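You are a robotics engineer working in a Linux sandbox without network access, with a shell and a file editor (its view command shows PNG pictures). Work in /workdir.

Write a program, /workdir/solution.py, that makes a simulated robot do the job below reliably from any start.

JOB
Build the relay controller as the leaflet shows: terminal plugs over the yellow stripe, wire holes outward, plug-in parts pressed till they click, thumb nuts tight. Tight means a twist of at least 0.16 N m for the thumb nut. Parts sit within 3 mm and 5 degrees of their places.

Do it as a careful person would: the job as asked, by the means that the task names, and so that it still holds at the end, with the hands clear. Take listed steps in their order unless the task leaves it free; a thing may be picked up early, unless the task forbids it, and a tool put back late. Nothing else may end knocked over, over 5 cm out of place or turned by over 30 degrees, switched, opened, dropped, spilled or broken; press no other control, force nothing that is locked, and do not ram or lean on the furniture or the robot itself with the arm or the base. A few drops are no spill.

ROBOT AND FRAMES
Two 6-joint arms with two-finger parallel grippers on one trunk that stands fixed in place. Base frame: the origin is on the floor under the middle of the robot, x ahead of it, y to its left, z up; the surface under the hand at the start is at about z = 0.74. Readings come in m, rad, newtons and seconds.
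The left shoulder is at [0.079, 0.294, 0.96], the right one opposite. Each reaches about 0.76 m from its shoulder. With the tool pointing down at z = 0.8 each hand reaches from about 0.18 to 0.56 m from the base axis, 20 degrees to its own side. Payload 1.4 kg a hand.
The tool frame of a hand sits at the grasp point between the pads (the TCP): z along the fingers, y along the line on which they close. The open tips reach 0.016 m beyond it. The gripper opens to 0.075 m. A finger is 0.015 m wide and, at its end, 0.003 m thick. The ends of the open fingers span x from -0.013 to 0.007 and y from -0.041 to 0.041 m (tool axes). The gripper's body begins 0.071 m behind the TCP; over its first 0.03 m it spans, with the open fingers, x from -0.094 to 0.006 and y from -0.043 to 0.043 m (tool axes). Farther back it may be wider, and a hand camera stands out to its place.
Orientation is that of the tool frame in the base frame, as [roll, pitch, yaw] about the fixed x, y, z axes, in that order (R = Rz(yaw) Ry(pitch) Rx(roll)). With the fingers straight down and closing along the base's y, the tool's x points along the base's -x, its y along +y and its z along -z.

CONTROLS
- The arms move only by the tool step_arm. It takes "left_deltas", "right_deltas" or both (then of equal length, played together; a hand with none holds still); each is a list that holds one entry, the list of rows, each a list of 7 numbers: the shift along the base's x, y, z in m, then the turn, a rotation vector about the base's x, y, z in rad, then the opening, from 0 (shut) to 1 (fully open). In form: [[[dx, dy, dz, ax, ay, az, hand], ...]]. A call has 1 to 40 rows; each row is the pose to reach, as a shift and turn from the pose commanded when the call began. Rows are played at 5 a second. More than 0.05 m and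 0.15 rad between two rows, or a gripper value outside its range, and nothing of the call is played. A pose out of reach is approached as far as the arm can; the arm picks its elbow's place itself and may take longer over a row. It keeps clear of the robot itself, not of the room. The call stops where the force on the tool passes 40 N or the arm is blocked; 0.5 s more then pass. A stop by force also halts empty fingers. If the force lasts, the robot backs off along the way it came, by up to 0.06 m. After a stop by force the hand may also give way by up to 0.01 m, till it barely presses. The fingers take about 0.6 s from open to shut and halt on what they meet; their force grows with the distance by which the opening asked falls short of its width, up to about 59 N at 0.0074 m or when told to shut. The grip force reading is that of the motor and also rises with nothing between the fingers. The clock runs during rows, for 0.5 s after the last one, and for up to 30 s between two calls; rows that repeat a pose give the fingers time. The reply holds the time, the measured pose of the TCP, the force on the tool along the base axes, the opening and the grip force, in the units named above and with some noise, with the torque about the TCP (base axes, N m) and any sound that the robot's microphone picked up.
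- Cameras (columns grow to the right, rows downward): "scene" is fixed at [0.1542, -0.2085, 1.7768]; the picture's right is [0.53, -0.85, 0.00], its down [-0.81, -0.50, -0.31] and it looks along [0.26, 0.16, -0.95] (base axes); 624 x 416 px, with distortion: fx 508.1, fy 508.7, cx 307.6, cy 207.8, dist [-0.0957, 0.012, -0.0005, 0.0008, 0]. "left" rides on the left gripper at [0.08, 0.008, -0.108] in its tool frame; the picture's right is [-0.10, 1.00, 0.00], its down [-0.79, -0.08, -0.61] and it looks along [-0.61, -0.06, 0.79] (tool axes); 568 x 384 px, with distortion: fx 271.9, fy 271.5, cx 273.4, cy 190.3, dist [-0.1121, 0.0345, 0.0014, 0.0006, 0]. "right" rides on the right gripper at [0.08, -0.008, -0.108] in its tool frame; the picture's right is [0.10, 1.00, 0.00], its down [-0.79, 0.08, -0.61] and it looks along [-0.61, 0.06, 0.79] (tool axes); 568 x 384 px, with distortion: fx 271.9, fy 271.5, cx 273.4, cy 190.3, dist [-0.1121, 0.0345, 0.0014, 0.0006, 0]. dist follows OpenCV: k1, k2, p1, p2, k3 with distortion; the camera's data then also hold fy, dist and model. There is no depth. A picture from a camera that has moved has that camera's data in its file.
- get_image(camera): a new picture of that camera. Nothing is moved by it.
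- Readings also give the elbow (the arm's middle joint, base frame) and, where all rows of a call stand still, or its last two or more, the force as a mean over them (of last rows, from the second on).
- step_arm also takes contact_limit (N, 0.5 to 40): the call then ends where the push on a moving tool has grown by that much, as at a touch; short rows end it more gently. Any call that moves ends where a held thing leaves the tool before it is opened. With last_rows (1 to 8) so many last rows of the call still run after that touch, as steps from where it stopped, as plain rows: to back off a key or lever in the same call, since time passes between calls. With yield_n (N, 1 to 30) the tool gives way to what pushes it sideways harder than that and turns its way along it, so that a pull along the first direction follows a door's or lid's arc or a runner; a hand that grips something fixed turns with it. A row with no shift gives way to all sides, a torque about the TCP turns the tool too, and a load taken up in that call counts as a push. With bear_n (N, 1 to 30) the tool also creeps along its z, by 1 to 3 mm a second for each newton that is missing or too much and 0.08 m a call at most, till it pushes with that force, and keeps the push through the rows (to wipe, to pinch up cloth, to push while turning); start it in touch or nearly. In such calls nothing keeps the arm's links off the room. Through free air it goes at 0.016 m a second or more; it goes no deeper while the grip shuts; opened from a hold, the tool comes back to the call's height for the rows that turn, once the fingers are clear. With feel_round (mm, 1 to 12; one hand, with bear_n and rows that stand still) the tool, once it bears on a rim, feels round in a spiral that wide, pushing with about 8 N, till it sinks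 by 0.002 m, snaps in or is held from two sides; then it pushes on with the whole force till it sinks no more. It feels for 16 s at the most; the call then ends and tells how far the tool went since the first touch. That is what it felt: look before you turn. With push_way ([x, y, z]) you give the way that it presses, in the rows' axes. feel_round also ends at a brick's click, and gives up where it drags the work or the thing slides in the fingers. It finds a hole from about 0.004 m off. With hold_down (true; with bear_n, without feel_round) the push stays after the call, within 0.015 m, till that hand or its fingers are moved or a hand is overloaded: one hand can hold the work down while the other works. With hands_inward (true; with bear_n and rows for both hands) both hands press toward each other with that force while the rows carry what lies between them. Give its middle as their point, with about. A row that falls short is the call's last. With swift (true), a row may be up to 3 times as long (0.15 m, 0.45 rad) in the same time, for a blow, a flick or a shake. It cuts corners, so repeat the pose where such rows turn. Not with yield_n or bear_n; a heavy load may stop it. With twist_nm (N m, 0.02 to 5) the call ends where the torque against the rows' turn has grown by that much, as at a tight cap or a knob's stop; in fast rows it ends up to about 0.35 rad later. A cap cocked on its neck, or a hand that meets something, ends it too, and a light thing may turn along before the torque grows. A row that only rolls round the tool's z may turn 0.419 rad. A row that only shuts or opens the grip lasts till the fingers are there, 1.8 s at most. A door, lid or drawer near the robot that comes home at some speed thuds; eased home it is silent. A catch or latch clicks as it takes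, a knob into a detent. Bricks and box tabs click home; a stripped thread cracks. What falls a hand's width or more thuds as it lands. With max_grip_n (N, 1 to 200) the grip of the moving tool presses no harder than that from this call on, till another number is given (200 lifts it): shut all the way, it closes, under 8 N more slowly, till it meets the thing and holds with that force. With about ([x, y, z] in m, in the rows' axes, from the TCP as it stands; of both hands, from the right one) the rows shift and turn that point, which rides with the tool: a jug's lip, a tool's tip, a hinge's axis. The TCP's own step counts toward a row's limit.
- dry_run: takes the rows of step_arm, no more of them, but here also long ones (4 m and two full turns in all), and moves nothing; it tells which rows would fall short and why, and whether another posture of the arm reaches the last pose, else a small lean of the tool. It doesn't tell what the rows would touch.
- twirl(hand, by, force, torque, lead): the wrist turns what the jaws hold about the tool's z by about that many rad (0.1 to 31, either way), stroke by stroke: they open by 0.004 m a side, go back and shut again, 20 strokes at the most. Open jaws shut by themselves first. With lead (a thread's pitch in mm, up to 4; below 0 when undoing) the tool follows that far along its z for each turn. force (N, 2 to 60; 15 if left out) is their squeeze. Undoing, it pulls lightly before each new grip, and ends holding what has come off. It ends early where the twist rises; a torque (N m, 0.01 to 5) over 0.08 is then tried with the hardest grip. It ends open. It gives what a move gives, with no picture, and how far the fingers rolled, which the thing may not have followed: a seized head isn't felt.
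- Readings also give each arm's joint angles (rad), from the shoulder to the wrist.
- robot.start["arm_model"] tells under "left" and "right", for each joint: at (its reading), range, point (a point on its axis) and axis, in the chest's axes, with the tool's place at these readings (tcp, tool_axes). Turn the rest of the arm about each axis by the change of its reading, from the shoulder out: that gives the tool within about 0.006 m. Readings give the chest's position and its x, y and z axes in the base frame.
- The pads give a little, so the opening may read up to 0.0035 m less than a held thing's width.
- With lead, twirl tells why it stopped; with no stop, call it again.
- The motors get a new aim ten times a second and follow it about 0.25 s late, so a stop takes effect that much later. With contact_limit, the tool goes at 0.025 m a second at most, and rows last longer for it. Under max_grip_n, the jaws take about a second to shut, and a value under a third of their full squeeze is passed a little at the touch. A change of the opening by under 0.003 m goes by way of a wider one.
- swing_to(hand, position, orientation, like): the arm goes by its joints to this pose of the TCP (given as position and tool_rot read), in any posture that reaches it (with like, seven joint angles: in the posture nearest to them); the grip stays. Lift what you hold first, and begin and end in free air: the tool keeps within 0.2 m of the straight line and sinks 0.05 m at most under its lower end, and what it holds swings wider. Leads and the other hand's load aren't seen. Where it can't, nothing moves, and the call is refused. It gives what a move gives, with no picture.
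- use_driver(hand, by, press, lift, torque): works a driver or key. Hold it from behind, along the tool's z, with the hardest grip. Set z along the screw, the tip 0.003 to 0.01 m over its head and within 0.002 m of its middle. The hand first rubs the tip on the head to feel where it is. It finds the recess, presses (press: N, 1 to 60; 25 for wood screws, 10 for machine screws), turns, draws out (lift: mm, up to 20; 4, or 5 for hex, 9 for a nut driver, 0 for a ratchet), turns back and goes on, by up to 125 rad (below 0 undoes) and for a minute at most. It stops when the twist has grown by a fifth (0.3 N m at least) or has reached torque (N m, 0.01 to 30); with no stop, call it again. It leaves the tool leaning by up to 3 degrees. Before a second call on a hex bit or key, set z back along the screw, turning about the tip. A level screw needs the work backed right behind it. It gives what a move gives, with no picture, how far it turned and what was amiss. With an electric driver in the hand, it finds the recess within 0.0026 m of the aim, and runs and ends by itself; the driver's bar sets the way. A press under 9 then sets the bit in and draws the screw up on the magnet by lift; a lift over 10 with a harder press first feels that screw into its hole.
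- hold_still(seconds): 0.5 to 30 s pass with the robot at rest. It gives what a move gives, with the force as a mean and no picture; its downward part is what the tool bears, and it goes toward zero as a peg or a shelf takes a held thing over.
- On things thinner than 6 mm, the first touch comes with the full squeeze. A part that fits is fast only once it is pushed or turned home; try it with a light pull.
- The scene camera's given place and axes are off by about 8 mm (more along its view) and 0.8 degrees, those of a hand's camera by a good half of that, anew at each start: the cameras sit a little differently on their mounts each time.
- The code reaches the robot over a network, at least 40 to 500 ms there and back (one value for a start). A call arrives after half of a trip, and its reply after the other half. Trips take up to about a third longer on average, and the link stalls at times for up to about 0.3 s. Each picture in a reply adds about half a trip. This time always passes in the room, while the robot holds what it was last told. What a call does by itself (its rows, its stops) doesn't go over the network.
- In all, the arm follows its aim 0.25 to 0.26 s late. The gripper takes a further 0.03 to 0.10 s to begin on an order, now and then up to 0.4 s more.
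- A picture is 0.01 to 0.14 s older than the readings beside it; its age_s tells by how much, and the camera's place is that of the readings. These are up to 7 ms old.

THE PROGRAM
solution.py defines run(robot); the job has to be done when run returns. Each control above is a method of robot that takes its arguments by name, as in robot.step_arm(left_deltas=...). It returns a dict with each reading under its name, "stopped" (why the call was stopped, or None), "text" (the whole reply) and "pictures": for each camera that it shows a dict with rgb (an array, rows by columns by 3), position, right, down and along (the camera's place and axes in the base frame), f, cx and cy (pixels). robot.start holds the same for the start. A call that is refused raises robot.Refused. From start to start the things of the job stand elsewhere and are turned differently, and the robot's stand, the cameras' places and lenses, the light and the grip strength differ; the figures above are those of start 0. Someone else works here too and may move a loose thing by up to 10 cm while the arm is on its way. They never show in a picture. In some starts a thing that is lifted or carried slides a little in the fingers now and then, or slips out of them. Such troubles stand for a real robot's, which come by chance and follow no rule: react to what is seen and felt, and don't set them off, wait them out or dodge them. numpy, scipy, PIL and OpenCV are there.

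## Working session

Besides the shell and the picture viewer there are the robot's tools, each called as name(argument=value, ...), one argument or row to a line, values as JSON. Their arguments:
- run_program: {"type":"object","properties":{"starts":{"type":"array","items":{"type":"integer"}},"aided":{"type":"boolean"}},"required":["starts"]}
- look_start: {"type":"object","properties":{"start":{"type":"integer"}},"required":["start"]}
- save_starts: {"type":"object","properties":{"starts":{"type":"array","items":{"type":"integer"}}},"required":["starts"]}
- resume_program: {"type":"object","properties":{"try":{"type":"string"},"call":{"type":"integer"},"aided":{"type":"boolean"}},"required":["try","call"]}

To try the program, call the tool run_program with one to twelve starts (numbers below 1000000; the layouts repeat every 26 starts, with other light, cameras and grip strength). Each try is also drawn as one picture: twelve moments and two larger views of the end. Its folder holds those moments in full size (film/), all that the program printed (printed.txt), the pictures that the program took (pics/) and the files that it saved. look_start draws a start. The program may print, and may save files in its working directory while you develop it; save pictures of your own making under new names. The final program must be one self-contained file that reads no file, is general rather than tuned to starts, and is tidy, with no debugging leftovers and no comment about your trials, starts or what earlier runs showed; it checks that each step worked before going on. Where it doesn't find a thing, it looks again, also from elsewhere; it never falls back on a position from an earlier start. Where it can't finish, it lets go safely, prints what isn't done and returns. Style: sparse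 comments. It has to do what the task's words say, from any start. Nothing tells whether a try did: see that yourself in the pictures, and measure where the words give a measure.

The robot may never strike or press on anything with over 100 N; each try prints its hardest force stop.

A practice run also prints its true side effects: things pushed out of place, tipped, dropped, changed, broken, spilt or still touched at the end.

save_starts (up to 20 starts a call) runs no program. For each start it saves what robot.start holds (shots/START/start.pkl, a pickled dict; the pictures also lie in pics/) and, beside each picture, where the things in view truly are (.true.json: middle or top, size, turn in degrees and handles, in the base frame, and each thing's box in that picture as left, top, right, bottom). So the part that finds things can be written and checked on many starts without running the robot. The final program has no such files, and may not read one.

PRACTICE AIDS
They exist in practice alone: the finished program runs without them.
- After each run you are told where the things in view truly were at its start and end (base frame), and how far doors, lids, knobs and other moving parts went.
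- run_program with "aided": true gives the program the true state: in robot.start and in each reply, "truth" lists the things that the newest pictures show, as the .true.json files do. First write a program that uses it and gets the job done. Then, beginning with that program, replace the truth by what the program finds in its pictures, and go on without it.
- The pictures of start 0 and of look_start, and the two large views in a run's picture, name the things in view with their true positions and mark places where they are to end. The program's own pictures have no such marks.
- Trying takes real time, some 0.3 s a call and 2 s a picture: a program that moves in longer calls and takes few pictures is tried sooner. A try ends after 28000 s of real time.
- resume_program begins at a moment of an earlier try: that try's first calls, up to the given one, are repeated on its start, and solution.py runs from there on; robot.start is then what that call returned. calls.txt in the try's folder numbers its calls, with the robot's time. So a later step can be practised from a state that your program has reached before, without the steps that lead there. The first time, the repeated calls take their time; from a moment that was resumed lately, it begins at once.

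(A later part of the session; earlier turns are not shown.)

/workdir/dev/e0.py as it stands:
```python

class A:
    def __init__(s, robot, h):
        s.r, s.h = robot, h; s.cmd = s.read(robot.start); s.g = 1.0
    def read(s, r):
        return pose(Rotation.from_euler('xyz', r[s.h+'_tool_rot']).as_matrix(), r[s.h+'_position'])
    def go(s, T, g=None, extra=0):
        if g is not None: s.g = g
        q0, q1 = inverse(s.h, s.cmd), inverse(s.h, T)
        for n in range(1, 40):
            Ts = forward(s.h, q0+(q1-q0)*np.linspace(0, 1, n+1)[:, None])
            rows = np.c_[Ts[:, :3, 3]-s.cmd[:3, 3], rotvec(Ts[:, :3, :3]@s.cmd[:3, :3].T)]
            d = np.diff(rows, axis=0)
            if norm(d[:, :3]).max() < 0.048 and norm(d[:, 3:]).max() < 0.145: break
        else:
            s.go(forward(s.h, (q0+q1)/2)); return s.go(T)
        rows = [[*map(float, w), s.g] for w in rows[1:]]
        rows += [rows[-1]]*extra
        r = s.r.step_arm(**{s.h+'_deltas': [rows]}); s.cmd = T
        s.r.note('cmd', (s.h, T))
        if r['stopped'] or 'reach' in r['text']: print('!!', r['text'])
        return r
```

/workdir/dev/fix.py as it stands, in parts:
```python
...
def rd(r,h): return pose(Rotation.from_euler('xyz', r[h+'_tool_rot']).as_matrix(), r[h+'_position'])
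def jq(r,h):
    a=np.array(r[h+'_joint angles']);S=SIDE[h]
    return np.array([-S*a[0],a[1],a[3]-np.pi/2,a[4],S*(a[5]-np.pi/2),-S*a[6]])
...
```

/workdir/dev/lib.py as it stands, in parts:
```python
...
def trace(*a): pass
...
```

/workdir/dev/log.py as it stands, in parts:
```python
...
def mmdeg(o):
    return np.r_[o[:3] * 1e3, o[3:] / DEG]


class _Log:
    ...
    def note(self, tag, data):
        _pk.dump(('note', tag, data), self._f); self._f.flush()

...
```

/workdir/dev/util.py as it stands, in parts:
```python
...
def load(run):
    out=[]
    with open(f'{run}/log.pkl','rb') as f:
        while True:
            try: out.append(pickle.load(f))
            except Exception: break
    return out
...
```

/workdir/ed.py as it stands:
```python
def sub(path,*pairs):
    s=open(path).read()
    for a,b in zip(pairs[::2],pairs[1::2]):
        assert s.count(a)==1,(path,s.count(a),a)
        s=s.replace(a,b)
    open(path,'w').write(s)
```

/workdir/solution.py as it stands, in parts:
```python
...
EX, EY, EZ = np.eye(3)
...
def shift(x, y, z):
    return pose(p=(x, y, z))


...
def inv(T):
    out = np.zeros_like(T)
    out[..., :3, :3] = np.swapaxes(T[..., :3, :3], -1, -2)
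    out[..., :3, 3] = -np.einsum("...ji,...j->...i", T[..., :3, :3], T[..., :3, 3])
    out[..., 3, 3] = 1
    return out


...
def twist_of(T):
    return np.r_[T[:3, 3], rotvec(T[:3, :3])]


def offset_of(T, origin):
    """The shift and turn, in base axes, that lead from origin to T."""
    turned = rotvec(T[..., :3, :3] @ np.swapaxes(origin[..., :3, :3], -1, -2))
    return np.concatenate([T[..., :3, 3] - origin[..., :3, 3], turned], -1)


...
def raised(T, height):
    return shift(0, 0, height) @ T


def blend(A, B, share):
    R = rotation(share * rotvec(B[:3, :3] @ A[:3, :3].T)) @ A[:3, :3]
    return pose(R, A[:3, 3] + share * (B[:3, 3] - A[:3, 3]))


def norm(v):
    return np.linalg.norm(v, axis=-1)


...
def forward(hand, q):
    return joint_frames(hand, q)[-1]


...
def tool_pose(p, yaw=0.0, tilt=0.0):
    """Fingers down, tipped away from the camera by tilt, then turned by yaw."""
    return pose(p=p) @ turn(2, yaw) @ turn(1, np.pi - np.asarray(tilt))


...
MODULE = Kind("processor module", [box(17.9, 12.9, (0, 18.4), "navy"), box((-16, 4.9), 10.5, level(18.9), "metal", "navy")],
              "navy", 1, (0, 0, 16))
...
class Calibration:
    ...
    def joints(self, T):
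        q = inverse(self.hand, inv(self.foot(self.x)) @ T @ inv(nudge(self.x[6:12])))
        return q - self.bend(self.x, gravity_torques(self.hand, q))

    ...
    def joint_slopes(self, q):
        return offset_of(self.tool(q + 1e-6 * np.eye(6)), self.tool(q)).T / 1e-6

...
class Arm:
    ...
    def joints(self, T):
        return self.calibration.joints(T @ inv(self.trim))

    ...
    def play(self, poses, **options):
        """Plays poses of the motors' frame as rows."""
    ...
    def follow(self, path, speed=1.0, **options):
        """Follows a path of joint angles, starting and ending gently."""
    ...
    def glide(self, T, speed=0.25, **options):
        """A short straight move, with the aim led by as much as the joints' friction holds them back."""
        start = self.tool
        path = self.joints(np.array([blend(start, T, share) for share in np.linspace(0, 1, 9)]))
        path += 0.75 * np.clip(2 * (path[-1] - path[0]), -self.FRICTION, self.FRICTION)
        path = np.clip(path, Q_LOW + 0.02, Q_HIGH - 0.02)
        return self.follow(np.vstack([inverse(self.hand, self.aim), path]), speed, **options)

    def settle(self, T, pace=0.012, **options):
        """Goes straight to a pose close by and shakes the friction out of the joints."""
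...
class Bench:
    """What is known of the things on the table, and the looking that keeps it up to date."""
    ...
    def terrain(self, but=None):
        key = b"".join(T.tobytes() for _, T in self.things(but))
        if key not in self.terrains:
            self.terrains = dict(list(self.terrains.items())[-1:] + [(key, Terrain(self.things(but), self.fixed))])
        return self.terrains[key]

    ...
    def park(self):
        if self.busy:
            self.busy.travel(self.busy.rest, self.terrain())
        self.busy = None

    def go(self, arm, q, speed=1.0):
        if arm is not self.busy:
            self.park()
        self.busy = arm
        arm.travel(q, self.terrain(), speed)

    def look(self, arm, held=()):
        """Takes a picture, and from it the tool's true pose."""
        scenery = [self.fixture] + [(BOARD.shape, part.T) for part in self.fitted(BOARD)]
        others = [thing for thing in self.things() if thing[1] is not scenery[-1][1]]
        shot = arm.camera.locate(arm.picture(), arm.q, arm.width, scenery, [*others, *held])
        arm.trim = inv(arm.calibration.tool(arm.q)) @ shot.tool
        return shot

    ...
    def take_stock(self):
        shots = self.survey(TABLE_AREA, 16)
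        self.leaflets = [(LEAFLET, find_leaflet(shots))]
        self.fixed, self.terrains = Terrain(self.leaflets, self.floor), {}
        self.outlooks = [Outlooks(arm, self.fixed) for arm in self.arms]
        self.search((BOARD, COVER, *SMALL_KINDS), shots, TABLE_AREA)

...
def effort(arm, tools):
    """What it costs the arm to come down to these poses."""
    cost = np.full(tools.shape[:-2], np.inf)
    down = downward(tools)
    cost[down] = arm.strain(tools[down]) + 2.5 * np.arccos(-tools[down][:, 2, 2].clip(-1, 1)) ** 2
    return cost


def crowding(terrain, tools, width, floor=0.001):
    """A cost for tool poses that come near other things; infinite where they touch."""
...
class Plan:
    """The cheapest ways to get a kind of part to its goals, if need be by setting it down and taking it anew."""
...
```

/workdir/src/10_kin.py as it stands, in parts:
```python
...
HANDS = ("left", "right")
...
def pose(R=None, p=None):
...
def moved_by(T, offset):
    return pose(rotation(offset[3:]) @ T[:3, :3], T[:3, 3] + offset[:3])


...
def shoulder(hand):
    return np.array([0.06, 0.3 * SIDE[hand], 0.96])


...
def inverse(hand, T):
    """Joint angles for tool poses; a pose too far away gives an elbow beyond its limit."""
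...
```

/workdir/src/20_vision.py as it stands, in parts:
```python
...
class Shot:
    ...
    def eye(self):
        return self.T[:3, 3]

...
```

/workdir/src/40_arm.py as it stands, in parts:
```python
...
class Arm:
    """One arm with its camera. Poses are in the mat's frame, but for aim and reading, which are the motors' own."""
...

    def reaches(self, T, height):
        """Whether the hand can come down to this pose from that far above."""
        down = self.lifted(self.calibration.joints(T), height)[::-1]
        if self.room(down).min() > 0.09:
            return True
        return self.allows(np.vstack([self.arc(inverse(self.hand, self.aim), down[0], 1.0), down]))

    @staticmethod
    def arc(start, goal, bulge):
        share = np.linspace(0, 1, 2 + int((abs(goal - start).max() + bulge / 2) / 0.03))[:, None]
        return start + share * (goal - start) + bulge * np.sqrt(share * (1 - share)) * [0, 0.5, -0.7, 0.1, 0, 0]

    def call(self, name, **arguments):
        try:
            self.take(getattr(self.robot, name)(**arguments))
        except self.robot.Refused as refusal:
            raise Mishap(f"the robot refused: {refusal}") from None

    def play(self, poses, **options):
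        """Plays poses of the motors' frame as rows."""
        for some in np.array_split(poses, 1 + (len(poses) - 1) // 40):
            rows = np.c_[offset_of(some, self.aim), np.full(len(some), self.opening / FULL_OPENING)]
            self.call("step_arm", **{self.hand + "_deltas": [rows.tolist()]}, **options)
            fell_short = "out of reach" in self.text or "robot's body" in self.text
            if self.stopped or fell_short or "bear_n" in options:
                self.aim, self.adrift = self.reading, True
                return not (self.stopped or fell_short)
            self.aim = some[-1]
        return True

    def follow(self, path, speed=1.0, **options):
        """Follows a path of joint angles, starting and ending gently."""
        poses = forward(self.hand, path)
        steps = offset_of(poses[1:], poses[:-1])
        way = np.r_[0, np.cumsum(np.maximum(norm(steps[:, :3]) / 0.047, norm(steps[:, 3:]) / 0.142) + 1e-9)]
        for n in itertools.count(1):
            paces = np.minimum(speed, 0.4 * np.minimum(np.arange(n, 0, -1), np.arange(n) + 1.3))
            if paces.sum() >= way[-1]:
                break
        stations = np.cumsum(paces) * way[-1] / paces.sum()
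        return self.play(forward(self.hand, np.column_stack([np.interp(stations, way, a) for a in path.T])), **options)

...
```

```bash
cd /workdir && cat > t11.py <<'E'
exec(open('dev/lib.py').read())
import sys,re
for d in sorted(glob.glob('runs/'+sys.argv[1])):
    L=[x for x in load(d) if x[0]!='note']; lines=open(d+'/trace.txt').read().split('\n'); print(d)
    for i,l in enumerate(lines):
        if '====' in l: name=l.split('====')[1].split('<')[0]
        if 'mishap' in l: print(l)
        if ' felt ' in l:
            n=int(l[:4]); r=L[n][2]; t=' '.join(x for x in r['text'].split('\n') if not re.match(r'(time|left|right|chest)',x))
            print(n,name[:24],lines[i-1].split('miss')[1],'%.0fs'%(float(l[5:11])-float(lines[i-1][5:11])),l.split('felt')[1].split('time')[0],t[:230])
E
python3 -W ignore t11.py '008*'
```

```text
runs/008_start19
64  short spacer left 0.258  [-1.8 1.7 1.8 0.3 0.5 0.2] 13s  [0.7 -0.2 -63.5 -0.3 -0.1 0.2]  
90  short spacer right 0.58  [-0.7 -0.2 3.3 0.1 0.3 -0.1] 19s  [4.4 1.2 -3.5 2.8 -1.0 -0.2]  the right tool went since the first touch: [-0.0002, 0.0008, 0.0001]
111  short spacer right 0.59  [0.0 -0.3 4.2 0.0 -0.0 -0.1] 19s  [5.3 0.8 0.3 1.3 -4.4 -0.4]  the right tool went since the first touch: [0.0003, 0.0007, 0.0] stops so far: 1, the hardest at 43 N
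 129  260.3 154 mishap width
 147  283.5 174 mishap width
 165  307.6 193 mishap width
 183  331.0 213 mishap width
202  short spacer right 1.10  [-0.3 -0.8 5.5 -0.1 0.1 -0.2] 13s  [0.4 0.9 -62.0 0.3 -0.1 -0.2]  stops so far: 1, the hardest at 43 N
228  board left 0.298   [-0.7 0.7 -0.1 0.2 -0.2 -0.6] 22s  [2.3 2.9 -57.4 3.1 -2.3 0.2]  the left tool went since the first touch: [0.001, -0.0013, -0.0057] stops so far: 1, the hardest at 43 N
258  relay right 0.203   [-0.2 0.1 4.7 -0.0 0.0 -0.1] 5s  [0.9 -0.3 -15.4 0.3 -0.1 -0.3]  the right tool went since the first touch: [0.0002, -0.0002, -0.0006] heard: snap stops so far: 1, the hardest at 43 N stopped in row 3 (right hand): it sank and bears again, or is held from two sides; the commanded pose is now th
281  relay right 0.275   [-1.9 -1.1 0.5 -0.4 0.4 0.1] 5s  [0.2 0.1 -12.8 0.2 -0.1 0.0]  the right tool went since the first touch: [-0.0003, -0.0003, -0.0005] heard: snap stops so far: 1, the hardest at 43 N stopped in row 3 (right hand): it sank and bears again, or is held from two sides; the commanded pose is now t
311  relay left 1.081   [-1.3 2.4 -1.0 1.1 -0.0 -0.3] 5s  [0.2 -2.2 -9.5 1.2 0.3 -0.2]  the left tool went since the first touch: [0.001, -0.0019, -0.0008] heard: snap stops so far: 1, the hardest at 43 N stopped in row 3 (left hand): it sank and bears again, or is held from two sides; the commanded pose is now the m
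 325  610.3 366 mishap the robot refused: row 4 steps farther than a row can; nothing moved
 336  637.6 379 mishap the robot refused: row 4 steps farther than a row can; nothing moved
 347  664.8 392 mishap the robot refused: row 4 steps farther than a row can; nothing moved
 358  692.0 404 mishap the robot refused: row 4 steps farther than a row can; nothing moved
 369  719.4 417 mishap the robot refused: row 4 steps farther than a row can; nothing moved
391  green plug left 0.251   [-0.9 0.1 4.4 -0.3 0.1 0.0] 20s  [3.0 -2.3 -7.0 -2.2 -0.8 0.7]  the left tool went since the first touch: [-0.0002, 0.0005, -0.0006] stops so far: 1, the hardest at 43 N
410  processor module left 1  [0.5 -0.7 5.5 -0.3 -0.1 0.3] 5s  [1.5 -0.1 -7.6 1.4 -0.2 0.3]  the left tool went since the first touch: [-0.0002, -0.0005, -0.0009] heard: snap stops so far: 1, the hardest at 43 N stopped in row 3 (left hand): it sank and bears again, or is held from two sides; the commanded pose is now the
runs/008_start2
67  short spacer left 0.156  [0.7 0.7 3.4 0.1 0.0 0.3] 21s  [-1.3 -1.1 -63.2 -1.0 -1.5 0.2]  the left tool went since the first touch: [-0.0032, 0.0006, -0.063]
97  short spacer right 0.22  [-1.5 0.4 1.5 -0.3 0.2 0.2] 13s  [-0.0 0.8 -63.3 -0.0 -0.4 0.1]  
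129  short spacer left 0.379  [-0.0 -0.5 3.0 0.1 0.1 -0.0] 18s  [1.5 -2.6 0.9 -0.7 -0.8 0.1]  the left tool went since the first touch: [0.0001, 0.0005, -0.0001]
177  short spacer right 0.22  [-1.1 -0.3 1.9 -0.2 0.3 -0.2] 22s  [0.3 0.2 -62.8 -1.2 0.1 0.1]  the right tool went since the first touch: [0.0001, 0.0003, 0.0001]
201  board left 0.248   [-0.3 -0.2 0.6 -0.2 0.3 0.2] 21s  [1.5 1.7 -51.7 0.5 -0.8 0.4]  the left tool went since the first touch: [0.0002, 0.0004, -0.0001]
226  relay left 0.183   [-0.7 0.5 3.2 0.1 0.0 0.2] 4s  [-0.9 0.7 -5.6 0.0 -0.2 0.2]  the left tool went since the first touch: [-0.0011, 0.0008, -0.0006] heard: snap stopped in row 3 (left hand): it sank and bears again, or is held from two sides; the commanded pose is now the measured one
251  relay left 0.627   [0.4 -0.6 4.8 -0.2 -0.0 0.1] 18s  [3.2 -2.8 -1.2 -1.5 -2.4 -0.6]  the left tool went since the first touch: [0.0004, 0.0005, 0.0]
 264  466.7 296 mishap the robot refused: row 4 steps farther than a row can; nothing moved
 271  476.2 305 mishap the robot refused: row 4 steps farther than a row can; nothing moved
293  relay right 2.228   [-0.2 -3.7 1.4 -0.6 0.2 0.0] 19s  [9.3 2.6 -3.1 6.3 -6.3 0.7]  the right tool went since the first touch: [0.0, 0.0006, -0.0008]
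337  orange plug left 0.239   [-0.6 0.6 4.1 0.1 0.2 0.0] 18s  [3.2 -1.6 -2.5 -1.5 -1.4 -1.0]  the left tool went since the first touch: [0.0005, 0.0006, -0.0011]
359  green plug left 0.255   [0.1 0.9 4.8 -0.2 -0.0 -0.3] 19s  [1.3 1.6 -12.3 -0.4 0.2 0.4]  the left tool went since the first touch: [0.0001, 0.0003, -0.0005]
384  processor module left 0  [0.4 -0.5 3.5 0.1 0.1 0.2] 19s  [1.0 1.4 -8.3 -1.3 1.4 -1.4]  the left tool went since the first touch: [0.0, 0.0003, -0.0005]
```

```bash
cd /workdir && cat >> dev/lib.py <<'E'
def moves(d):
    """yields hand, kw, aim joints per row, q before, q after, reply, whether the aim is exactly known"""
    L=[x for x in load(d) if x[0]!='note']; aim={h:rd(L[0][2],h) for h in HANDS}; ok={h:True for h in HANDS}; last=L[0][2]; Q=lambda r,h:(jq(r,h)+inverse(h,rd(r,h)))/2
    for i,(n,kw,r) in enumerate(L):
        if n=='swing_to': aim[kw['hand']]=pose(Rotation.from_euler('xyz',kw['orientation']).as_matrix(),kw['position']); ok[kw['hand']]=True
        if n=='twirl': aim[kw['hand']]=rd(r,kw['hand']); ok[kw['hand']]=False
        if n=='step_arm':
            for h in HANDS:
                if h+'_deltas' in kw:
                    P=np.array([moved_by(aim[h],np.array(x[:6])) for x in kw[h+'_deltas'][0]]); aim[h]=P[-1]
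                    if r.get('stopped') or 'bear_n' in kw or 'out of reach' in r['text'] or "robot's body" in r['text']: aim[h]=rd(r,h); ok[h]=False
                    yield i,h,kw,inverse(h,P),Q(last,h),Q(r,h),r,ok[h]
        if 'left_position' in r: last=r
E
cat > t12.py <<'E'
exec(open('dev/lib.py').read())
np.set_printoptions(precision=1)
for d in sorted(glob.glob('runs/008*')):
  for hand in HANDS:
    E=[];k=0
    for i,h,kw,A,q0,q1,r,ok in moves(d):
        if h==hand and ok and len(A)>=9 and abs((A[-2]-A[-1])/Arm.FRICTION+0.3).max()<0.05:
            E.append((q1-A[-1])*1e3)
            if d[-1]=='2' and k<12: print(i,h,len(A),(q0-A[-1])*1e3,E[-1]); k+=1
    E=np.array(E); print(d,hand,len(E),np.median(E,0),1.48*np.median(abs(E-np.median(E,0)),0))
E
python3 -W ignore t12.py; grep -n -i "dither\|shake" dev/e1.py dev/e2.py dev/e0.py | head
```

```text
runs/008_start19 left 19 [-0.5  0.8  1.1 -0.4  1.3  0.2] [1.5 7.6 4.1 3.6 3.4 5.3]
runs/008_start19 right 14 [-1.  -3.4  0.4 -0.2 -0.2 -0.2] [1.5 3.5 3.1 2.  2.  1.9]
53 left 10 [  9.1 -57.9 -49.1  87.7  -2.4  13.3] [ 0.9 -9.5  7.8 -2.3  1.7 -0.3]
55 left 9 [  1.1 -10.2  10.3  -4.1   1.1   0.3] [ 1.2 -7.3  6.9 -2.7  0.8 -0.6]
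61 left 9 [ -8.   -5.8 -37.2  57.8  -4.1   8.8] [ 0.7 -0.6 -4.2 -0.   2.3  2.3]
63 left 9 [ 2.1  0.5 -6.   0.4  1.   2.2] [ 2.1  2.4  1.6  1.1  1.7 -0.3]
65 left 9 [ 4.2  2.1  2.4  1.4  1.  -0.6] [ 2.3  2.1 -0.9  0.2  2.2 -4.5]
113 left 9 [  7.8 -21.9 -82.   94.3  -2.7  11.8] [ 0.6  9.  -7.3  3.8  2.   2. ]
115 left 9 [ 1.1  7.7 -5.   3.7  1.7  2.7] [ 1.2 -2.5 15.5 -5.6  0.7  0.3]
117 left 9 [-0.5 -1.4 11.6 -3.9  0.3 -1.3] [-0.2  2.1 -3.1  3.8  0.3 -3.5]
123 left 9 [  6.9 -13.1 -32.8  56.2   2.3  -7.3] [-1.6 -4.7  1.7  0.5 -0.2 -2.1]
125 left 9 [-4.3 -5.2  1.7  0.3 -1.  -1.5] [-0.6  0.5  3.6 -2.2  0.   1.7]
127 left 9 [-3.6  0.7  4.  -3.2  0.1  2.5] [-3.7  6.4 -3.   1.   0.7 -0.6]
193 left 10 [  -7.5 -109.9  -64.3  185.4    5.    -7.6] [ 1.6 -8.6  5.1 -6.  -0.3  2.1]
runs/008_start2 left 34 [ 0.6 -0.8  1.5 -0.1  0.3 -0.3] [1.6 5.5 5.9 3.7 1.9 2.1]
83 right 10 [ -0.7 -63.6 -32.1  76.3   1.5   8.6] [ -0.3 -17.9  22.3  -8.6  -0.7  -1.8]
85 right 9 [ -0.3 -16.9  22.1  -7.1  -0.6  -2.3] [ 1.2 -1.6  4.9 -3.7 -0.4 -1.3]
91 right 9 [ -5.9   1.6 -40.2  54.5  -0.4  -7.7] [ 0.2  1.7  5.3  0.3 -0.   1.4]
93 right 9 [ 2.3  0.6  5.8  0.2 -0.4  2.4] [ 1.   2.8 -0.   4.4 -0.4 -0.8]
95 right 9 [ 3.4  2.8  0.3  4.1 -2.  -0.7] [ 3.3  4.5  2.6 -1.9 -0.8 -0.8]
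143 right 10 [ 11.7 -69.6 -15.8  66.8 -13.2   0. ] [ 2.4 -7.7  6.  -0.4 -3.7  1. ]
145 right 9 [ 2.7 -8.5  7.5 -1.2 -3.7  1.3] [  2.3   6.1 -28.8  19.8  -1.8  -0.2]
147 right 9 [  1.7   5.  -26.5  18.7  -1.7  -0.8] [ -0.3  -8.3  25.4 -18.   -1.5   0.6]
153 right 9 [  0.3 -77.4 -26.   85.9   6.1  16.2] [ 0.2 -8.7  1.8  0.2  1.8  1.8]
161 right 9 [ -5.6 -80.8 -13.3  82.2   7.6  -1.7] [-1.1 -7.5  1.4  1.1  1.4  0.8]
163 right 9 [ 0.8 -7.   1.3  2.   0.   1.1] [ 2.6 -3.   8.6 -2.7 -0.3 -0.6]
165 right 9 [ 1.6 -3.3  8.8 -2.5 -0.3 -1.7] [ 0.3 -1.1  5.6 -1.4 -1.4  0.5]
runs/008_start2 right 20 [-0.  -0.2  2.7 -0.6 -0.6 -0.4] [3.2 6.6 5.  3.1 1.4 2. ]
```

```bash
cd /workdir && cat > dev/e6.py <<'E'

def run(robot):
    bench = Bench(robot)
    bench.take_stock()
    rng = np.random.default_rng(1)
    K0 = np.array([80, 80, 80, 10, 10, 10.])
    spots = Plan(bench, MODULE, [shift(0, 0, 0.03)]).spots()
    shakes = {'a': [2, -1.7, 1.4, -1.15, 0.9, -0.7, 0.5, -0.3, 0],
              'b': [1.5, -1.4, 1.3, -1.2, 1.1, -1, .9, -.8, .7, -.6, .5, -.4, 0],
              'c': [1.1, -1, .9, -.8, .7, -.6, .5, 0],
              'd': [3, -2.6, 2.2, -1.9, 1.6, -1.3, 1, -.7, 0],
              'e': [1.2, 1.2, -1, -1, .8, .8, -.6, -.6, 0]}
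    for arm in bench.arms:
        for i in range(5):
            while True:
                T = tool_pose(spots[rng.integers(len(spots))] + 0.016 * EZ, rng.uniform(-3, 3), rng.choice([0, 0, 0.4]))
                if effort(arm, T[None])[0] < 1 and crowding(bench.terrain(), raised(T, 0.01)[None], 0.03)[0] < 0.1: break
            arm.opening = 0.0
            bench.go(arm, arm.calibration.joints(raised(T, 0.06)))
            bench.look(arm)
            q = arm.joints(raised(T, 0.06))
            for name in list(shakes) * 2:
                goal = q + rng.normal(size=6) * 0.006
                arm.play(forward(arm.hand, goal + np.array(shakes[name])[:, None] * arm.FRICTION))
                robot.note('shake', (arm.hand, name, arm.q - goal))
            if i < 2:
                q = inverse(arm.hand, arm.aim)
                for a in (.4, .7, .85, 1, 1.15, 1.3, 1.5, 1.7, 1.9, 2.1, 0.5, 0.2, 0, -.2, -.4, -.6, -.8):
                    arm.play(forward(arm.hand, (q + a * arm.FRICTION)[None]))
                    robot.note('ramp', (arm.hand, a, arm.q - q))
            arm.settle(raised(T, 0.004))
            arm.glide(raised(T, -0.004))
            for F in ([0, 0, -5], [0, 0, -15], [4, 0, -15], [-4, 0, -15], [0, 4, -15], [0, -4, -15], [0, 0, -25], [0, 0, -10]):
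                goal = arm.q + np.array(F) @ arm.calibration.joint_slopes(arm.q)[:3] / K0
                ok = arm.follow(np.array([inverse(arm.hand, arm.aim), goal]), 0.3)
                robot.note('press', (arm.hand, F, goal, arm.q, arm.force, robot.last[arm.hand + '_moment'], ok))
                if F[2] in (-5, -25):
                    trace(F, mmdeg(twist_of(inv(arm.tool) @ bench.look(arm).tool)), arm.tool)
            arm.follow(np.array([inverse(arm.hand, arm.aim), arm.q]), 0.3)
    bench.park()
E
cat src/*.py dev/e6.py dev/log.py > solution.py && python3 -c "import solution"
```

```text
(no output)
```

run_program(
  starts=[2,11],
)

```text
start 2: the program ran to its end; ended at 73 s after 53 calls; force stops 0; side effects: none; picture: runs/009_start2/film.png
truly, at the start (base frame, m): short spacer middle [0.479, -0.028, 0.754], turned 28.0 degrees; long spacer middle [0.523, 0.043, 0.767], turned 141.0 degrees; short spacer middle [0.447, 0.115, 0.754], turned 77.0 degrees; long spacer middle [0.49, -0.233, 0.767], turned -28.0 degrees; short spacer middle [0.532, 0.077, 0.754], turned -70.0 degrees; long spacer middle [0.415, -0.113, 0.767], turned -19.0 degrees; short spacer middle [0.603, -0.266, 0.746], turned 129.0 degrees; long spacer middle [0.474, -0.092, 0.767], turned 179.0 degrees; main board middle [0.341, 0.416, 0.763], turned 122.0 degrees; clear cover middle [0.353, -0.294, 0.764], turned 53.0 degrees; plug-in relay middle [0.454, 0.165, 0.763], turned -26.0 degrees; plug-in relay middle [0.576, -0.039, 0.755], turned -14.0 degrees; plug-in relay middle [0.225, 0.232, 0.755], turned 149.0 degrees; green terminal plug middle [0.489, 0.366, 0.758], turned 57.0 degrees; orange terminal plug middle [0.53, -0.008, 0.758],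 turned 75.0 degrees; processor module middle [0.541, 0.212, 0.757], turned -109.0 degrees
truly, at the end (base frame, m): short spacer middle [0.479, -0.028, 0.754], turned 28.0 degrees; long spacer middle [0.523, 0.043, 0.767], turned 141.0 degrees; long spacer middle [0.49, -0.233, 0.767], turned -28.0 degrees; long spacer middle [0.415, -0.113, 0.767], turned -19.0 degrees; short spacer middle [0.603, -0.266, 0.746], turned 129.0 degrees; long spacer middle [0.474, -0.092, 0.767], turned 179.0 degrees; main board middle [0.341, 0.416, 0.763], turned 122.0 degrees; clear cover middle [0.353, -0.294, 0.764], turned 53.0 degrees; plug-in relay middle [0.454, 0.165, 0.763], turned -26.0 degrees; plug-in relay middle [0.576, -0.039, 0.755], turned -14.0 degrees; plug-in relay middle [0.225, 0.232, 0.755], turned 149.0 degrees; green terminal plug middle [0.489, 0.366, 0.758], turned 57.0 degrees; orange terminal plug middle [0.53, -0.008, 0.758], turned 75.0 degrees; processor module middle [0.541, 0.212, 0.757], turned -109.0 degrees; thumb nut middle [0.618, 0.293, 0.747], turned 151.0 degrees; thumb nut middle [0.278, -0.114, 0.755], turned 13.0 degrees
^^^^^^^
  File "solution.py", line 1044, in play
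    self.call("step_arm", **{self.hand + "_deltas": [rows.tolist()]}, **options)
    ~~~~~~~~~^^^^^^^^^^^^^^^^^^^^^^^^^^^^^^^^^^^^^^^^^^^^^^^^^^^^^^^^^^^^^^^^^^^
  File "solution.py", line 1038, in call
    raise Mishap(f"the robot refused: {refusal}") from None
<run_path>.Mishap: the robot refused: row 2 steps farther than a row can; nothing moved

wall 66 calls 48 cpu 18

start 11: the program ran to its end; ended at 93 s after 51 calls; force stops 0; side effects: none; picture: runs/009_start11/film.png
truly, at the start (base frame, m): short spacer middle [0.442, 0.101, 0.754], turned 0.0 degrees; long spacer middle [0.452, -0.144, 0.767], turned 113.0 degrees; short spacer middle [0.565, 0.11, 0.746], turned -130.0 degrees; long spacer middle [0.496, -0.231, 0.767], turned -90.0 degrees; short spacer middle [0.565, -0.084, 0.746], turned -58.0 degrees; long spacer middle [0.521, -0.077, 0.767], turned -114.0 degrees; short spacer middle [0.344, -0.097, 0.754], turned -137.0 degrees; long spacer middle [0.479, -0.106, 0.767], turned 123.0 degrees; main board middle [0.301, 0.369, 0.767], turned 109.0 degrees; clear cover middle [0.318, -0.261, 0.766], turned 83.0 degrees; plug-in relay middle [0.624, 0.289, 0.755], turned -178.0 degrees; plug-in relay middle [0.423, 0.4, 0.763], turned 1.0 degrees; plug-in relay middle [0.462, 0.264, 0.763], turned 44.0 degrees; green terminal plug middle [0.456, 0.316, 0.758], turned -10.0 degrees; orange terminal plug middle [0.328, 0.222, 0.758], turned -8.0 degrees; processor module middle [0.479, 0.171, 0.757], turned -34.0 degrees
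truly, at the end (base frame, m): short spacer middle [0.442, 0.101, 0.754], turned 0.0 degrees; long spacer middle [0.452, -0.144, 0.767], turned 113.0 degrees; short spacer middle [0.565, 0.11, 0.746], turned -130.0 degrees; long spacer middle [0.496, -0.231, 0.767], turned -90.0 degrees; short spacer middle [0.565, -0.084, 0.746], turned -58.0 degrees; long spacer middle [0.521, -0.077, 0.767], turned -114.0 degrees; short spacer middle [0.344, -0.097, 0.754], turned -137.0 degrees; long spacer middle [0.479, -0.106, 0.767], turned 123.0 degrees; main board middle [0.301, 0.369, 0.767], turned 109.0 degrees; clear cover middle [0.318, -0.261, 0.766], turned 83.0 degrees; plug-in relay middle [0.624, 0.289, 0.755], turned -178.0 degrees; plug-in relay middle [0.423, 0.4, 0.763], turned 1.0 degrees; plug-in relay middle [0.462, 0.264, 0.763], turned 44.0 degrees; green terminal plug middle [0.456, 0.316, 0.758], turned -10.0 degrees; orange terminal plug middle [0.328, 0.222, 0.758], turned -8.0 degrees; processor module middle [0.479, 0.171, 0.757], turned -34.0 degrees
^^^^^^^
  File "solution.py", line 1044, in play
    self.call("step_arm", **{self.hand + "_deltas": [rows.tolist()]}, **options)
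    ~~~~~~~~~^^^^^^^^^^^^^^^^^^^^^^^^^^^^^^^^^^^^^^^^^^^^^^^^^^^^^^^^^^^^^^^^^^^
  File "solution.py", line 1038, in call
    raise Mishap(f"the robot refused: {refusal}") from None
<run_path>.Mishap: the robot refused: row 2 steps farther than a row can; nothing moved

wall 76 calls 56 cpu 20
```

```bash
cd /workdir && python3 - <<'E'
from ed import sub
sub('src/40_arm.py','''        """Plays poses of the motors' frame as rows."""
''','''        """Plays poses of the motors' frame as rows."""
        starts = np.concatenate([[self.aim], poses[:-1]])
        counts = 1 + (0.96 * self.row_lengths(starts, poses)).astype(int)
        poses = np.array([blend(A, B, (k + 1) / n) for A, B, n in zip(starts, poses, counts) for k in range(n)])
''','''        steps = offset_of(poses[1:], poses[:-1])
        way = np.r_[0, np.cumsum(np.maximum(norm(steps[:, :3]) / 0.047, norm(steps[:, 3:]) / 0.142) + 1e-9)]
''','''        way = np.r_[0, np.cumsum(self.row_lengths(poses[:-1], poses[1:]) + 1e-9)]
''','''    def call(self''','''    @staticmethod
    def row_lengths(starts, ends):
        steps = offset_of(ends, starts)
        return np.maximum(norm(steps[:, :3]) / 0.047, norm(steps[:, 3:]) / 0.142)

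    def call(self''')
sub('dev/e6.py','''            for name in list(shakes) * 2:''','''            for sg, name in itertools.product((1, -1), shakes):''','''[:, None] * arm.FRICTION))
                robot.note('shake', (arm.hand, name,''','''[:, None] * arm.FRICTION * [1, 1, sg, 1, 1, 1]))
                robot.note('shake', (arm.hand, name + str(sg),''',"'d': [3, -2.6, 2.2, -1.9, 1.6, -1.3, 1, -.7, 0]","'d': [2, -1.9, 1.8, -1.7, 1.6, -1.5, 1.4, -1.3, 1.2, -1.1, 1, -.9, 0]")
E
cat src/*.py dev/e6.py dev/log.py > solution.py && python3 -c "import solution"
```

```text
(no output)
```

run_program(
  starts=[2,11],
)

```text
start 2: the program ran to its end; ended at 558 s after 373 calls; force stops 0; side effects: none; picture: runs/010_start2/film.png
truly, at the start (base frame, m): short spacer middle [0.479, -0.028, 0.754], turned 28.0 degrees; long spacer middle [0.523, 0.043, 0.767], turned 141.0 degrees; short spacer middle [0.447, 0.115, 0.754], turned 77.0 degrees; long spacer middle [0.49, -0.233, 0.767], turned -28.0 degrees; short spacer middle [0.532, 0.077, 0.754], turned -70.0 degrees; long spacer middle [0.415, -0.113, 0.767], turned -19.0 degrees; short spacer middle [0.603, -0.266, 0.746], turned 129.0 degrees; long spacer middle [0.474, -0.092, 0.767], turned 179.0 degrees; main board middle [0.341, 0.416, 0.763], turned 122.0 degrees; clear cover middle [0.353, -0.294, 0.764], turned 53.0 degrees; plug-in relay middle [0.454, 0.165, 0.763], turned -26.0 degrees; plug-in relay middle [0.576, -0.039, 0.755], turned -14.0 degrees; plug-in relay middle [0.225, 0.232, 0.755], turned 149.0 degrees; green terminal plug middle [0.489, 0.366, 0.758], turned 57.0 degrees; orange terminal plug middle [0.53, -0.008, 0.758], turned 75.0 degrees; processor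 module middle [0.541, 0.212, 0.757], turned -109.0 degrees
truly, at the end (base frame, m): short spacer middle [0.479, -0.028, 0.754], turned 28.0 degrees; long spacer middle [0.523, 0.043, 0.767], turned 141.0 degrees; short spacer middle [0.439, 0.049, 0.754], turned 81.0 degrees; long spacer middle [0.49, -0.233, 0.767], turned -28.0 degrees; long spacer middle [0.415, -0.113, 0.767], turned -19.0 degrees; short spacer middle [0.603, -0.266, 0.746], turned 129.0 degrees; long spacer middle [0.474, -0.092, 0.767], turned 179.0 degrees; main board middle [0.341, 0.416, 0.763], turned 122.0 degrees; clear cover middle [0.353, -0.294, 0.764], turned 53.0 degrees; plug-in relay middle [0.454, 0.165, 0.763], turned -26.0 degrees; plug-in relay middle [0.576, -0.039, 0.755], turned -14.0 degrees; plug-in relay middle [0.225, 0.232, 0.755], turned 149.0 degrees; green terminal plug middle [0.489, 0.366, 0.758], turned 57.0 degrees; orange terminal plug middle [0.53, -0.008, 0.758], turned 75.0 degrees; processor module middle [0.541, 0.212, 0.757], turned -109.0 degrees; thumb nut middle [0.618, 0.293, 0.747], turned 151.0 degrees
wall 528 calls 507 cpu 21

start 11: the program ran to its end; ended at 679 s after 371 calls; force stops 0; side effects: none; picture: runs/010_start11/film.png
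truly, at the start (base frame, m): short spacer middle [0.442, 0.101, 0.754], turned 0.0 degrees; long spacer middle [0.452, -0.144, 0.767], turned 113.0 degrees; short spacer middle [0.565, 0.11, 0.746], turned -130.0 degrees; long spacer middle [0.496, -0.231, 0.767], turned -90.0 degrees; short spacer middle [0.565, -0.084, 0.746], turned -58.0 degrees; long spacer middle [0.521, -0.077, 0.767], turned -114.0 degrees; short spacer middle [0.344, -0.097, 0.754], turned -137.0 degrees; long spacer middle [0.479, -0.106, 0.767], turned 123.0 degrees; main board middle [0.301, 0.369, 0.767], turned 109.0 degrees; clear cover middle [0.318, -0.261, 0.766], turned 83.0 degrees; plug-in relay middle [0.624, 0.289, 0.755], turned -178.0 degrees; plug-in relay middle [0.423, 0.4, 0.763], turned 1.0 degrees; plug-in relay middle [0.462, 0.264, 0.763], turned 44.0 degrees; green terminal plug middle [0.456, 0.316, 0.758], turned -10.0 degrees; orange terminal plug middle [0.328, 0.222, 0.758], turned -8.0 degrees; processor module middle [0.479, 0.171, 0.757], turned -34.0 degrees
truly, at the end (base frame, m): short spacer middle [0.442, 0.101, 0.754], turned 0.0 degrees; long spacer middle [0.452, -0.144, 0.767], turned 113.0 degrees; short spacer middle [0.565, 0.11, 0.746], turned -130.0 degrees; long spacer middle [0.496, -0.231, 0.767], turned -90.0 degrees; short spacer middle [0.565, -0.084, 0.746], turned -58.0 degrees; long spacer middle [0.521, -0.077, 0.767], turned -114.0 degrees; short spacer middle [0.344, -0.097, 0.754], turned -137.0 degrees; long spacer middle [0.479, -0.106, 0.767], turned 123.0 degrees; main board middle [0.301, 0.369, 0.767], turned 109.0 degrees; clear cover middle [0.317, -0.264, 0.766], turned 86.0 degrees; plug-in relay middle [0.624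, 0.289, 0.755], turned -178.0 degrees; plug-in relay middle [0.423, 0.4, 0.763], turned 1.0 degrees; plug-in relay middle [0.462, 0.264, 0.763], turned 44.0 degrees; green terminal plug middle [0.456, 0.316, 0.758], turned -10.0 degrees; orange terminal plug middle [0.328, 0.222, 0.758], turned -8.0 degrees; processor module middle [0.503, 0.227, 0.757], turned -34.0 degrees
wall 619 calls 597 cpu 23
```

```bash
cd /workdir && cat > t13.py <<'E'
exec(open('dev/lib.py').read())
np.set_printoptions(precision=1)
N={d:[(kw,r) for n,kw,r in load(d) if n=='note'] for d in sorted(glob.glob('runs/010*'))}
S={}
for d in N:
    for kw,r in N[d]:
        if kw=='shake': S.setdefault(r[1],[]).append(r[2]*1e3)
for k,v in S.items(): print(k,len(v),np.mean(v,0),np.std(v,0))
d=list(N)[0]; R=np.array([np.r_[r[1],r[2]*1e3] for kw,r in N[d] if kw=='ramp'])
print(R[:17].T); print(R[34:51,1:].T)
for d in N:
  for h in HANDS:
    X=[];Y=[]
    for kw,r in N[d]:
        if kw=='press' and r[0]==h and r[6]:
            q=r[3]; J=offset_of(forward(h,q+1e-6*np.eye(6)),forward(h,q)).T/1e-6; X.append(r[2]-q); Y.append(-np.r_[r[4],r[5]]@J)
            if d==list(N)[0] and h=='left' and len(X)<9: print(r[1],r[4],X[-1]*1e3,Y[-1],forward(h,q)[:3,3]*1e3)
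    X=np.array(X);Y=np.array(Y); print(d,h,len(X),np.array([np.polyfit(X[:,j],Y[:,j],1)[0] for j in range(6)]))
E
python3 -W ignore t13.py; head -6 runs/010_start2/trace.txt
```

```text
a1 20 [ 0.1 -0.8  5.8 -1.8  0.7 -0.8] [ 1.6  9.5 13.5  7.6  1.4  1.9]
b1 20 [ 0.5 -3.   7.7 -2.6  0.2 -0.5] [ 1.5 11.5 20.9 11.6  1.7  2.4]
c1 20 [-0.2 -1.2  4.  -0.3 -0.9 -0.3] [ 2.7 11.8 10.9  8.7  2.3  2.5]
d1 20 [ 0.5 -3.6  5.6 -3.3 -0.5 -0.5] [ 1.8 10.4 15.9  9.9  1.4  2. ]
e1 20 [-0.5 -2.1  6.7 -1.4 -0.  -0.9] [ 1.6  9.1 15.2  8.1  2.2  2.5]
a-1 20 [ 0.2 -2.3  9.2 -3.2  0.4 -0.4] [ 1.7 13.6 30.7 16.6  1.4  2.1]
b-1 20 [ 0.6 -0.5  6.  -2.8 -0.1  0.7] [ 1.5 11.5 17.  10.   2.2  2.3]
c-1 20 [-0.6 -2.1  7.4 -2.3  0.4 -0.5] [ 1.9 10.7 16.5 10.6  2.6  2.1]
d-1 20 [ 0.6 -3.  12.  -4.6 -0.1 -0.9] [ 1.6 13.3 33.5 16.7  1.6  1.9]
e-1 20 [ 1.1 -2.3 10.4 -3.7  0.1  0.4] [ 1.6 13.8 26.1 14.4  1.9  3.4]
[[  0.4   0.7   0.8   1.    1.1   1.3   1.5   1.7   1.9   2.1   0.5   0.2   0.   -0.2  -0.4  -0.6  -0.8]
 [  1.1   4.8   4.5   2.5   4.7   4.    4.7   6.1   6.4   6.8   4.1   2.4   1.3   0.6   1.    0.8  -0.7]
 [ -8.5  -9.7 -14.9  25.   20.1  18.2  19.8  29.9  20.8  17.   15.1  18.1  12.6  -0.4  -2.8  -5.2  -4.4]
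 [ 29.6  35.9  48.2 -34.3   1.3  28.2  25.1  -0.7  25.6  32.6  24.4  -1.   -3.1  19.1  11.2  17.4  13.9]
 [ -6.4 -11.3 -18.8  31.8  14.7   6.3   8.1  28.6   6.9   6.1  -4.4   9.1   0.6 -14.4 -13.8 -15.7 -14. ]
 [ -1.5  -1.2   0.    2.    0.3   2.7   3.6   3.5   3.2   3.7   2.7   2.7   1.9   0.8   0.    0.4   0.4]
 [  0.4   1.6   2.4   4.1   6.    5.7   5.4   6.    6.1  13.5   7.4   7.9  -0.4  -1.2   0.1  -0.1  -1.1]]
[[ 3.9  4.4  7.7  5.8  7.6  7.9  5.6  8.5  9.4  7.4  5.9  5.6  3.5  2.3  0.4  0.3 -1.4]
 [ 2.9  3.3  2.3  7.6 10.  10.4 10.3 10.  10.1 18.4 17.5 10.1  9.7  8.9  9.1  4.3  2.2]
 [ 1.6  2.5  7.3  7.7  7.7  8.5 10.  15.2 17.5 17.3 12.2  8.9  6.2  4.1  2.6  0.2 -0.7]
 [ 3.9  5.2  5.3  8.2  8.7  9.3 10.7  9.5  8.8 11.1  8.9  5.5  5.1 -0.   0.7 -1.2 -4.5]
 [ 2.9  2.4  1.6  3.1  2.6  2.7  3.9  3.4  4.6  6.4  4.9  4.5  5.3  5.3  5.3  4.9 -0.6]
 [ 0.7  2.5  3.1  6.9  6.9  6.5  5.7  7.2  7.  12.7  9.4  1.   1.2  0.8  0.4  0.6 -4.6]]
[0, 0, -5] [ 0.9 -0.9  3.5] [-0.6 26.9  3.7 -7.3  8.1  0.9] [-0.1  1.9  1.1  0.2  0.   0. ] [ 305.5 -109.1  767.4]
[0, 0, -15] [ 3.6 -5.2 14.7] [  3.   88.6  34.4 -44.6  28.5   2.3] [-0.1  7.9  4.8  0.9  0.4  0.1] [ 304.4 -109.6  766.2]
[4, 0, -15] [-3.3  1.9 14.9] [ 14.5  83.3  30.5 -98.1  84.6   5.5] [ 0.9  6.1  2.1 -1.5  0.8  0. ] [ 307.2 -108.5  765.8]
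[-4, 0, -15] [ 7.1 -5.8 14.6] [-14.5  94.8  45.3  -1.3 -14.2  -6.6] [-1.5  8.3  5.4  1.4 -0.1  0.1] [ 302.1 -109.7  766.6]
[0, 4, -15] [-0.5 -1.4 15.4] [ 5.2 92.4 55.  21.5 58.  14.6] [ 0.5  7.3  3.5 -0.4  0.6  0.1] [ 305.7 -106.   765.7]
[0, -4, -15] [ 3.3 -1.4 16.2] [  -6.7   85.2   20.6 -115.2    4.8  -12.3] [-1.   7.9  4.1 -0.   0.1  0. ] [ 303.  -111.1  766.4]
[0, 0, -25] [ 0.2  1.  23.8] [ -1.8 145.1  61.9 -79.2  48.4  -0.5] [-0.3 10.6  4.6 -1.3  0.5 -0. ] [ 303.3 -109.   764.4]
[0, 0, -10] [ 0.6 -0.4  9.9] [ -2.   63.   26.9 -32.6  23.1   0.8] [-0.2  4.6  2.2 -0.3  0.2  0. ] [ 304.3 -109.8  766.5]
runs/010_start11 left 40 [78.  76.9 77.5  8.5  9.3  7.3]
runs/010_start11 right 40 [78.9 78.9 59.5 13.9 10.6 15.4]
runs/010_start2 left 40 [95.6 74.5 75.7  9.8 10.3 11.7]
runs/010_start2 right 32 [71.9 76.5 85.7 11.2 10.4  8.9]
  80  109.4 096 [0, 0, -5] [0.1 0.2 -0.5 -0.1 -0.0 0.0] <-46.6 231.8 14.8 | 179.9 0.1 153.5>
  87  116.8 104 [0, 0, -25] [-0.1 0.3 -0.6 -0.1 -0.0 0.0] <-46.7 231.7 14.7 | 179.7 0.1 153.5>
 122  165.4 145 [0, 0, -5] [1.2 -0.9 -0.3 0.0 0.0 0.1] <153.1 95.2 14.7 | -180.0 0.2 -149.4>
 129  173.7 153 [0, 0, -25] [-0.6 -0.2 -1.5 0.1 -0.2 0.1] <151.4 95.5 12.8 | 179.8 0.4 -149.7>
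 147  209.2 174 [0, 0, -5] [-0.2 -0.8 -0.9 0.2 -0.1 -0.1] <114.8 -1.3 17.0 | -179.2 23.3 -146.4>
 154  218.2 182 [0, 0, -25] [0.3 0.5 0.3 -0.1 0.1 0.0] <109.5 -0.4 12.6 | 179.7 22.6 -147.1>
```

```bash
cd /workdir && cat > t13.py <<'E'
exec(open('dev/lib.py').read())
np.set_printoptions(precision=1)
S={};rows=[]
for d in sorted(glob.glob('runs/010*')):
    G=[]
    for n,kw,r in load(d):
        if n=='step_arm': last=r
        if n=='note' and kw=='shake': G.append((r[0],r[1],r[2],jq(last,r[0])))
    for i in range(0,len(G),10):
        g=G[i:i+10]; E=np.array([x[2] for x in g]); h=g[0][0]; q=g[0][3]; X=offset_of(forward(h,q+E),forward(h,q))[:,:3]*1e3
        rows.append((q[2],'%s %s r=%.2f'%(d[-2:],h[0],norm((forward(h,q)[:3,3]-shoulder(h))[:2])),q,np.sqrt((E**2).mean(0))*1e3,np.sqrt((X**2).mean(0))))
        if np.sqrt((E[:,2]**2).mean())<.006:
            for x,y in zip(g,X): S.setdefault(x[1],[]).append(np.r_[x[2]*1e3,norm(y[:2]),y[2]])
for r in sorted(rows,key=lambda r:r[0]): print(*r[1:])
for k,v in S.items(): print(k,len(v),np.mean(v,0),np.sqrt(np.mean(np.square(v),0)))
E
python3 -W ignore t13.py
```

```text
11 r r=0.53 [ 0.6  1.3 -1.2  1.5  0.   1.8] [ 1.1 46.8 91.1 47.8  2.2  2.5] [2.4 1.9 6.4]
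11 l r=0.47 [-1.   1.3 -1.2  1.5 -0.1 -0.3] [ 0.9 17.  35.4 18.4  1.6  1.5] [1.  1.4 4.9]
11 l r=0.47 [-1.   1.2 -1.1  1.4 -0.1 -0.5] [ 0.8  8.6 21.  10.7  1.5  2. ] [1.  1.1 2. ]
t2 l r=0.47 [-0.3  1.1 -0.7  1.3  0.  -0.8] [2.  2.9 7.5 4.2 1.4 2. ] [1.1 1.1 1.4]
11 l r=0.53 [-0.7  1.  -0.6  0.8 -0.2  0.3] [1.  5.8 2.8 4.4 1.6 1.7] [1.6 1.  3.5]
11 l r=0.47 [-0.5  0.9 -0.5  1.2 -0.4  1.6] [0.9 4.7 5.8 5.  2.6 2.2] [1.  0.8 2.7]
11 r r=0.46 [ 0.6  0.9 -0.5  1.2 -0.4  1.6] [1.4 3.9 3.6 3.7 1.5 2.6] [1.1 0.7 1.6]
t2 l r=0.48 [-0.6  0.8 -0.3  0.9  0.4 -1.1] [1.4 5.9 4.6 3.9 1.7 1.9] [1.3 1.  3. ]
t2 l r=0.47 [-0.3  0.7 -0.1  0.7 -0.2  0.6] [2.4 5.5 7.7 4.3 2.2 2.2] [1.8 1.3 3. ]
11 l r=0.38 [-0.3  0.5  0.3  0.6  0.2 -0.8] [1.2 3.1 2.  4.1 2.4 2.1] [1.6 0.5 1.3]
t2 r r=0.33 [ 0.7  0.4  0.4  0.7 -0.4  1.3] [1.2 4.5 4.4 2.8 1.6 2.4] [1.7 1.1 1.9]
11 r r=0.28 [ 0.4  0.4  0.5  0.8  0.  -0.9] [2.5 2.6 2.  3.6 2.1 2.7] [1.  0.6 0.6]
11 r r=0.30 [ 0.8  0.3  0.6  0.8  0.  -1.7] [1.6 3.2 1.5 5.  2.4 4. ] [1.3 1.1 1. ]
11 r r=0.27 [ 0.4  0.3  0.6  0.9 -0.4  1.8] [2.7 2.9 2.3 2.8 3.  2.4] [0.9 0.5 1.1]
t2 r r=0.27 [ 0.3  0.3  0.6  0.7 -0.   1. ] [2.9 4.2 2.1 1.6 1.4 2. ] [1.  1.  0.9]
t2 l r=0.24 [-0.2  0.3  0.6  0.7  0.   0.3] [2.3 1.8 2.3 2.3 1.5 3. ] [1.1 0.7 0.5]
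t2 r r=0.27 [ 0.3  0.2  0.6  0.7 -0.   1.3] [1.9 3.  2.9 1.8 1.6 2.3] [1.2 0.5 0.7]
t2 l r=0.23 [-0.2  0.2  0.7  0.7 -0.   0.5] [2.5 3.  3.5 3.2 2.1 2.9] [0.8 0.6 0.9]
t2 r r=0.27 [ 0.6  0.2  0.7  0.7 -0.  -1.4] [2.7 2.1 3.2 3.3 2.  2.7] [1.2 0.8 0.4]
t2 r r=0.27 [ 0.5  0.1  0.9  0.4 -0.3  0.7] [1.4 3.5 3.7 4.8 2.1 2.2] [0.7 0.5 0.7]
a1 15 [-0.3  2.4  0.   1.7  1.  -0.8  1.1 -1. ] [1.6 4.  3.5 3.1 1.8 2.3 1.1 1.5]
b1 15 [ 0.4  0.7  1.   1.   0.4 -0.7  1.1 -0.4] [1.3 2.1 3.8 4.4 1.9 2.4 1.2 1. ]
c1 15 [-0.7  1.5  1.2  2.3 -0.6 -0.4  1.6 -0.8] [2.9 4.3 2.8 3.5 2.4 2.6 1.8 1.8]
d1 15 [ 1.  -0.4  0.9  0.3 -0.2 -0.3  0.8 -0.1] [2.1 2.3 3.  3.5 1.4 2.1 1.  0.7]
e1 15 [-0.7  1.3  1.8  1.4  0.2 -1.   1.4 -1.1] [1.8 3.7 4.4 4.1 2.3 2.8 1.6 2.2]
a-1 15 [ 0.4  1.6  1.1  1.6  0.3 -0.4  1.2 -0.7] [1.7 3.4 3.  2.9 1.6 2.4 1.4 1.2]
b-1 15 [ 0.6  3.1  1.3 -0.1  0.2  0.8  1.4 -1.4] [1.7 4.2 3.6 3.9 2.4 2.6 1.6 2.2]
c-1 15 [-0.6  1.7  0.6  1.8  0.5 -0.8  1.5 -0.4] [2.1 4.9 3.1 4.2 2.5 2.4 1.7 1.7]
d-1 15 [ 0.7  1.9  0.7  1.1 -0.1 -0.7  1.1 -0.8] [1.9 2.7 2.3 3.1 1.6 1.9 1.1 1.5]
e-1 15 [ 1.4  2.1  0.3  1.4  0.6  0.3  1.3 -0.8] [2.1 5.  3.1 3.3 2.  3.6 1.5 2. ]
```

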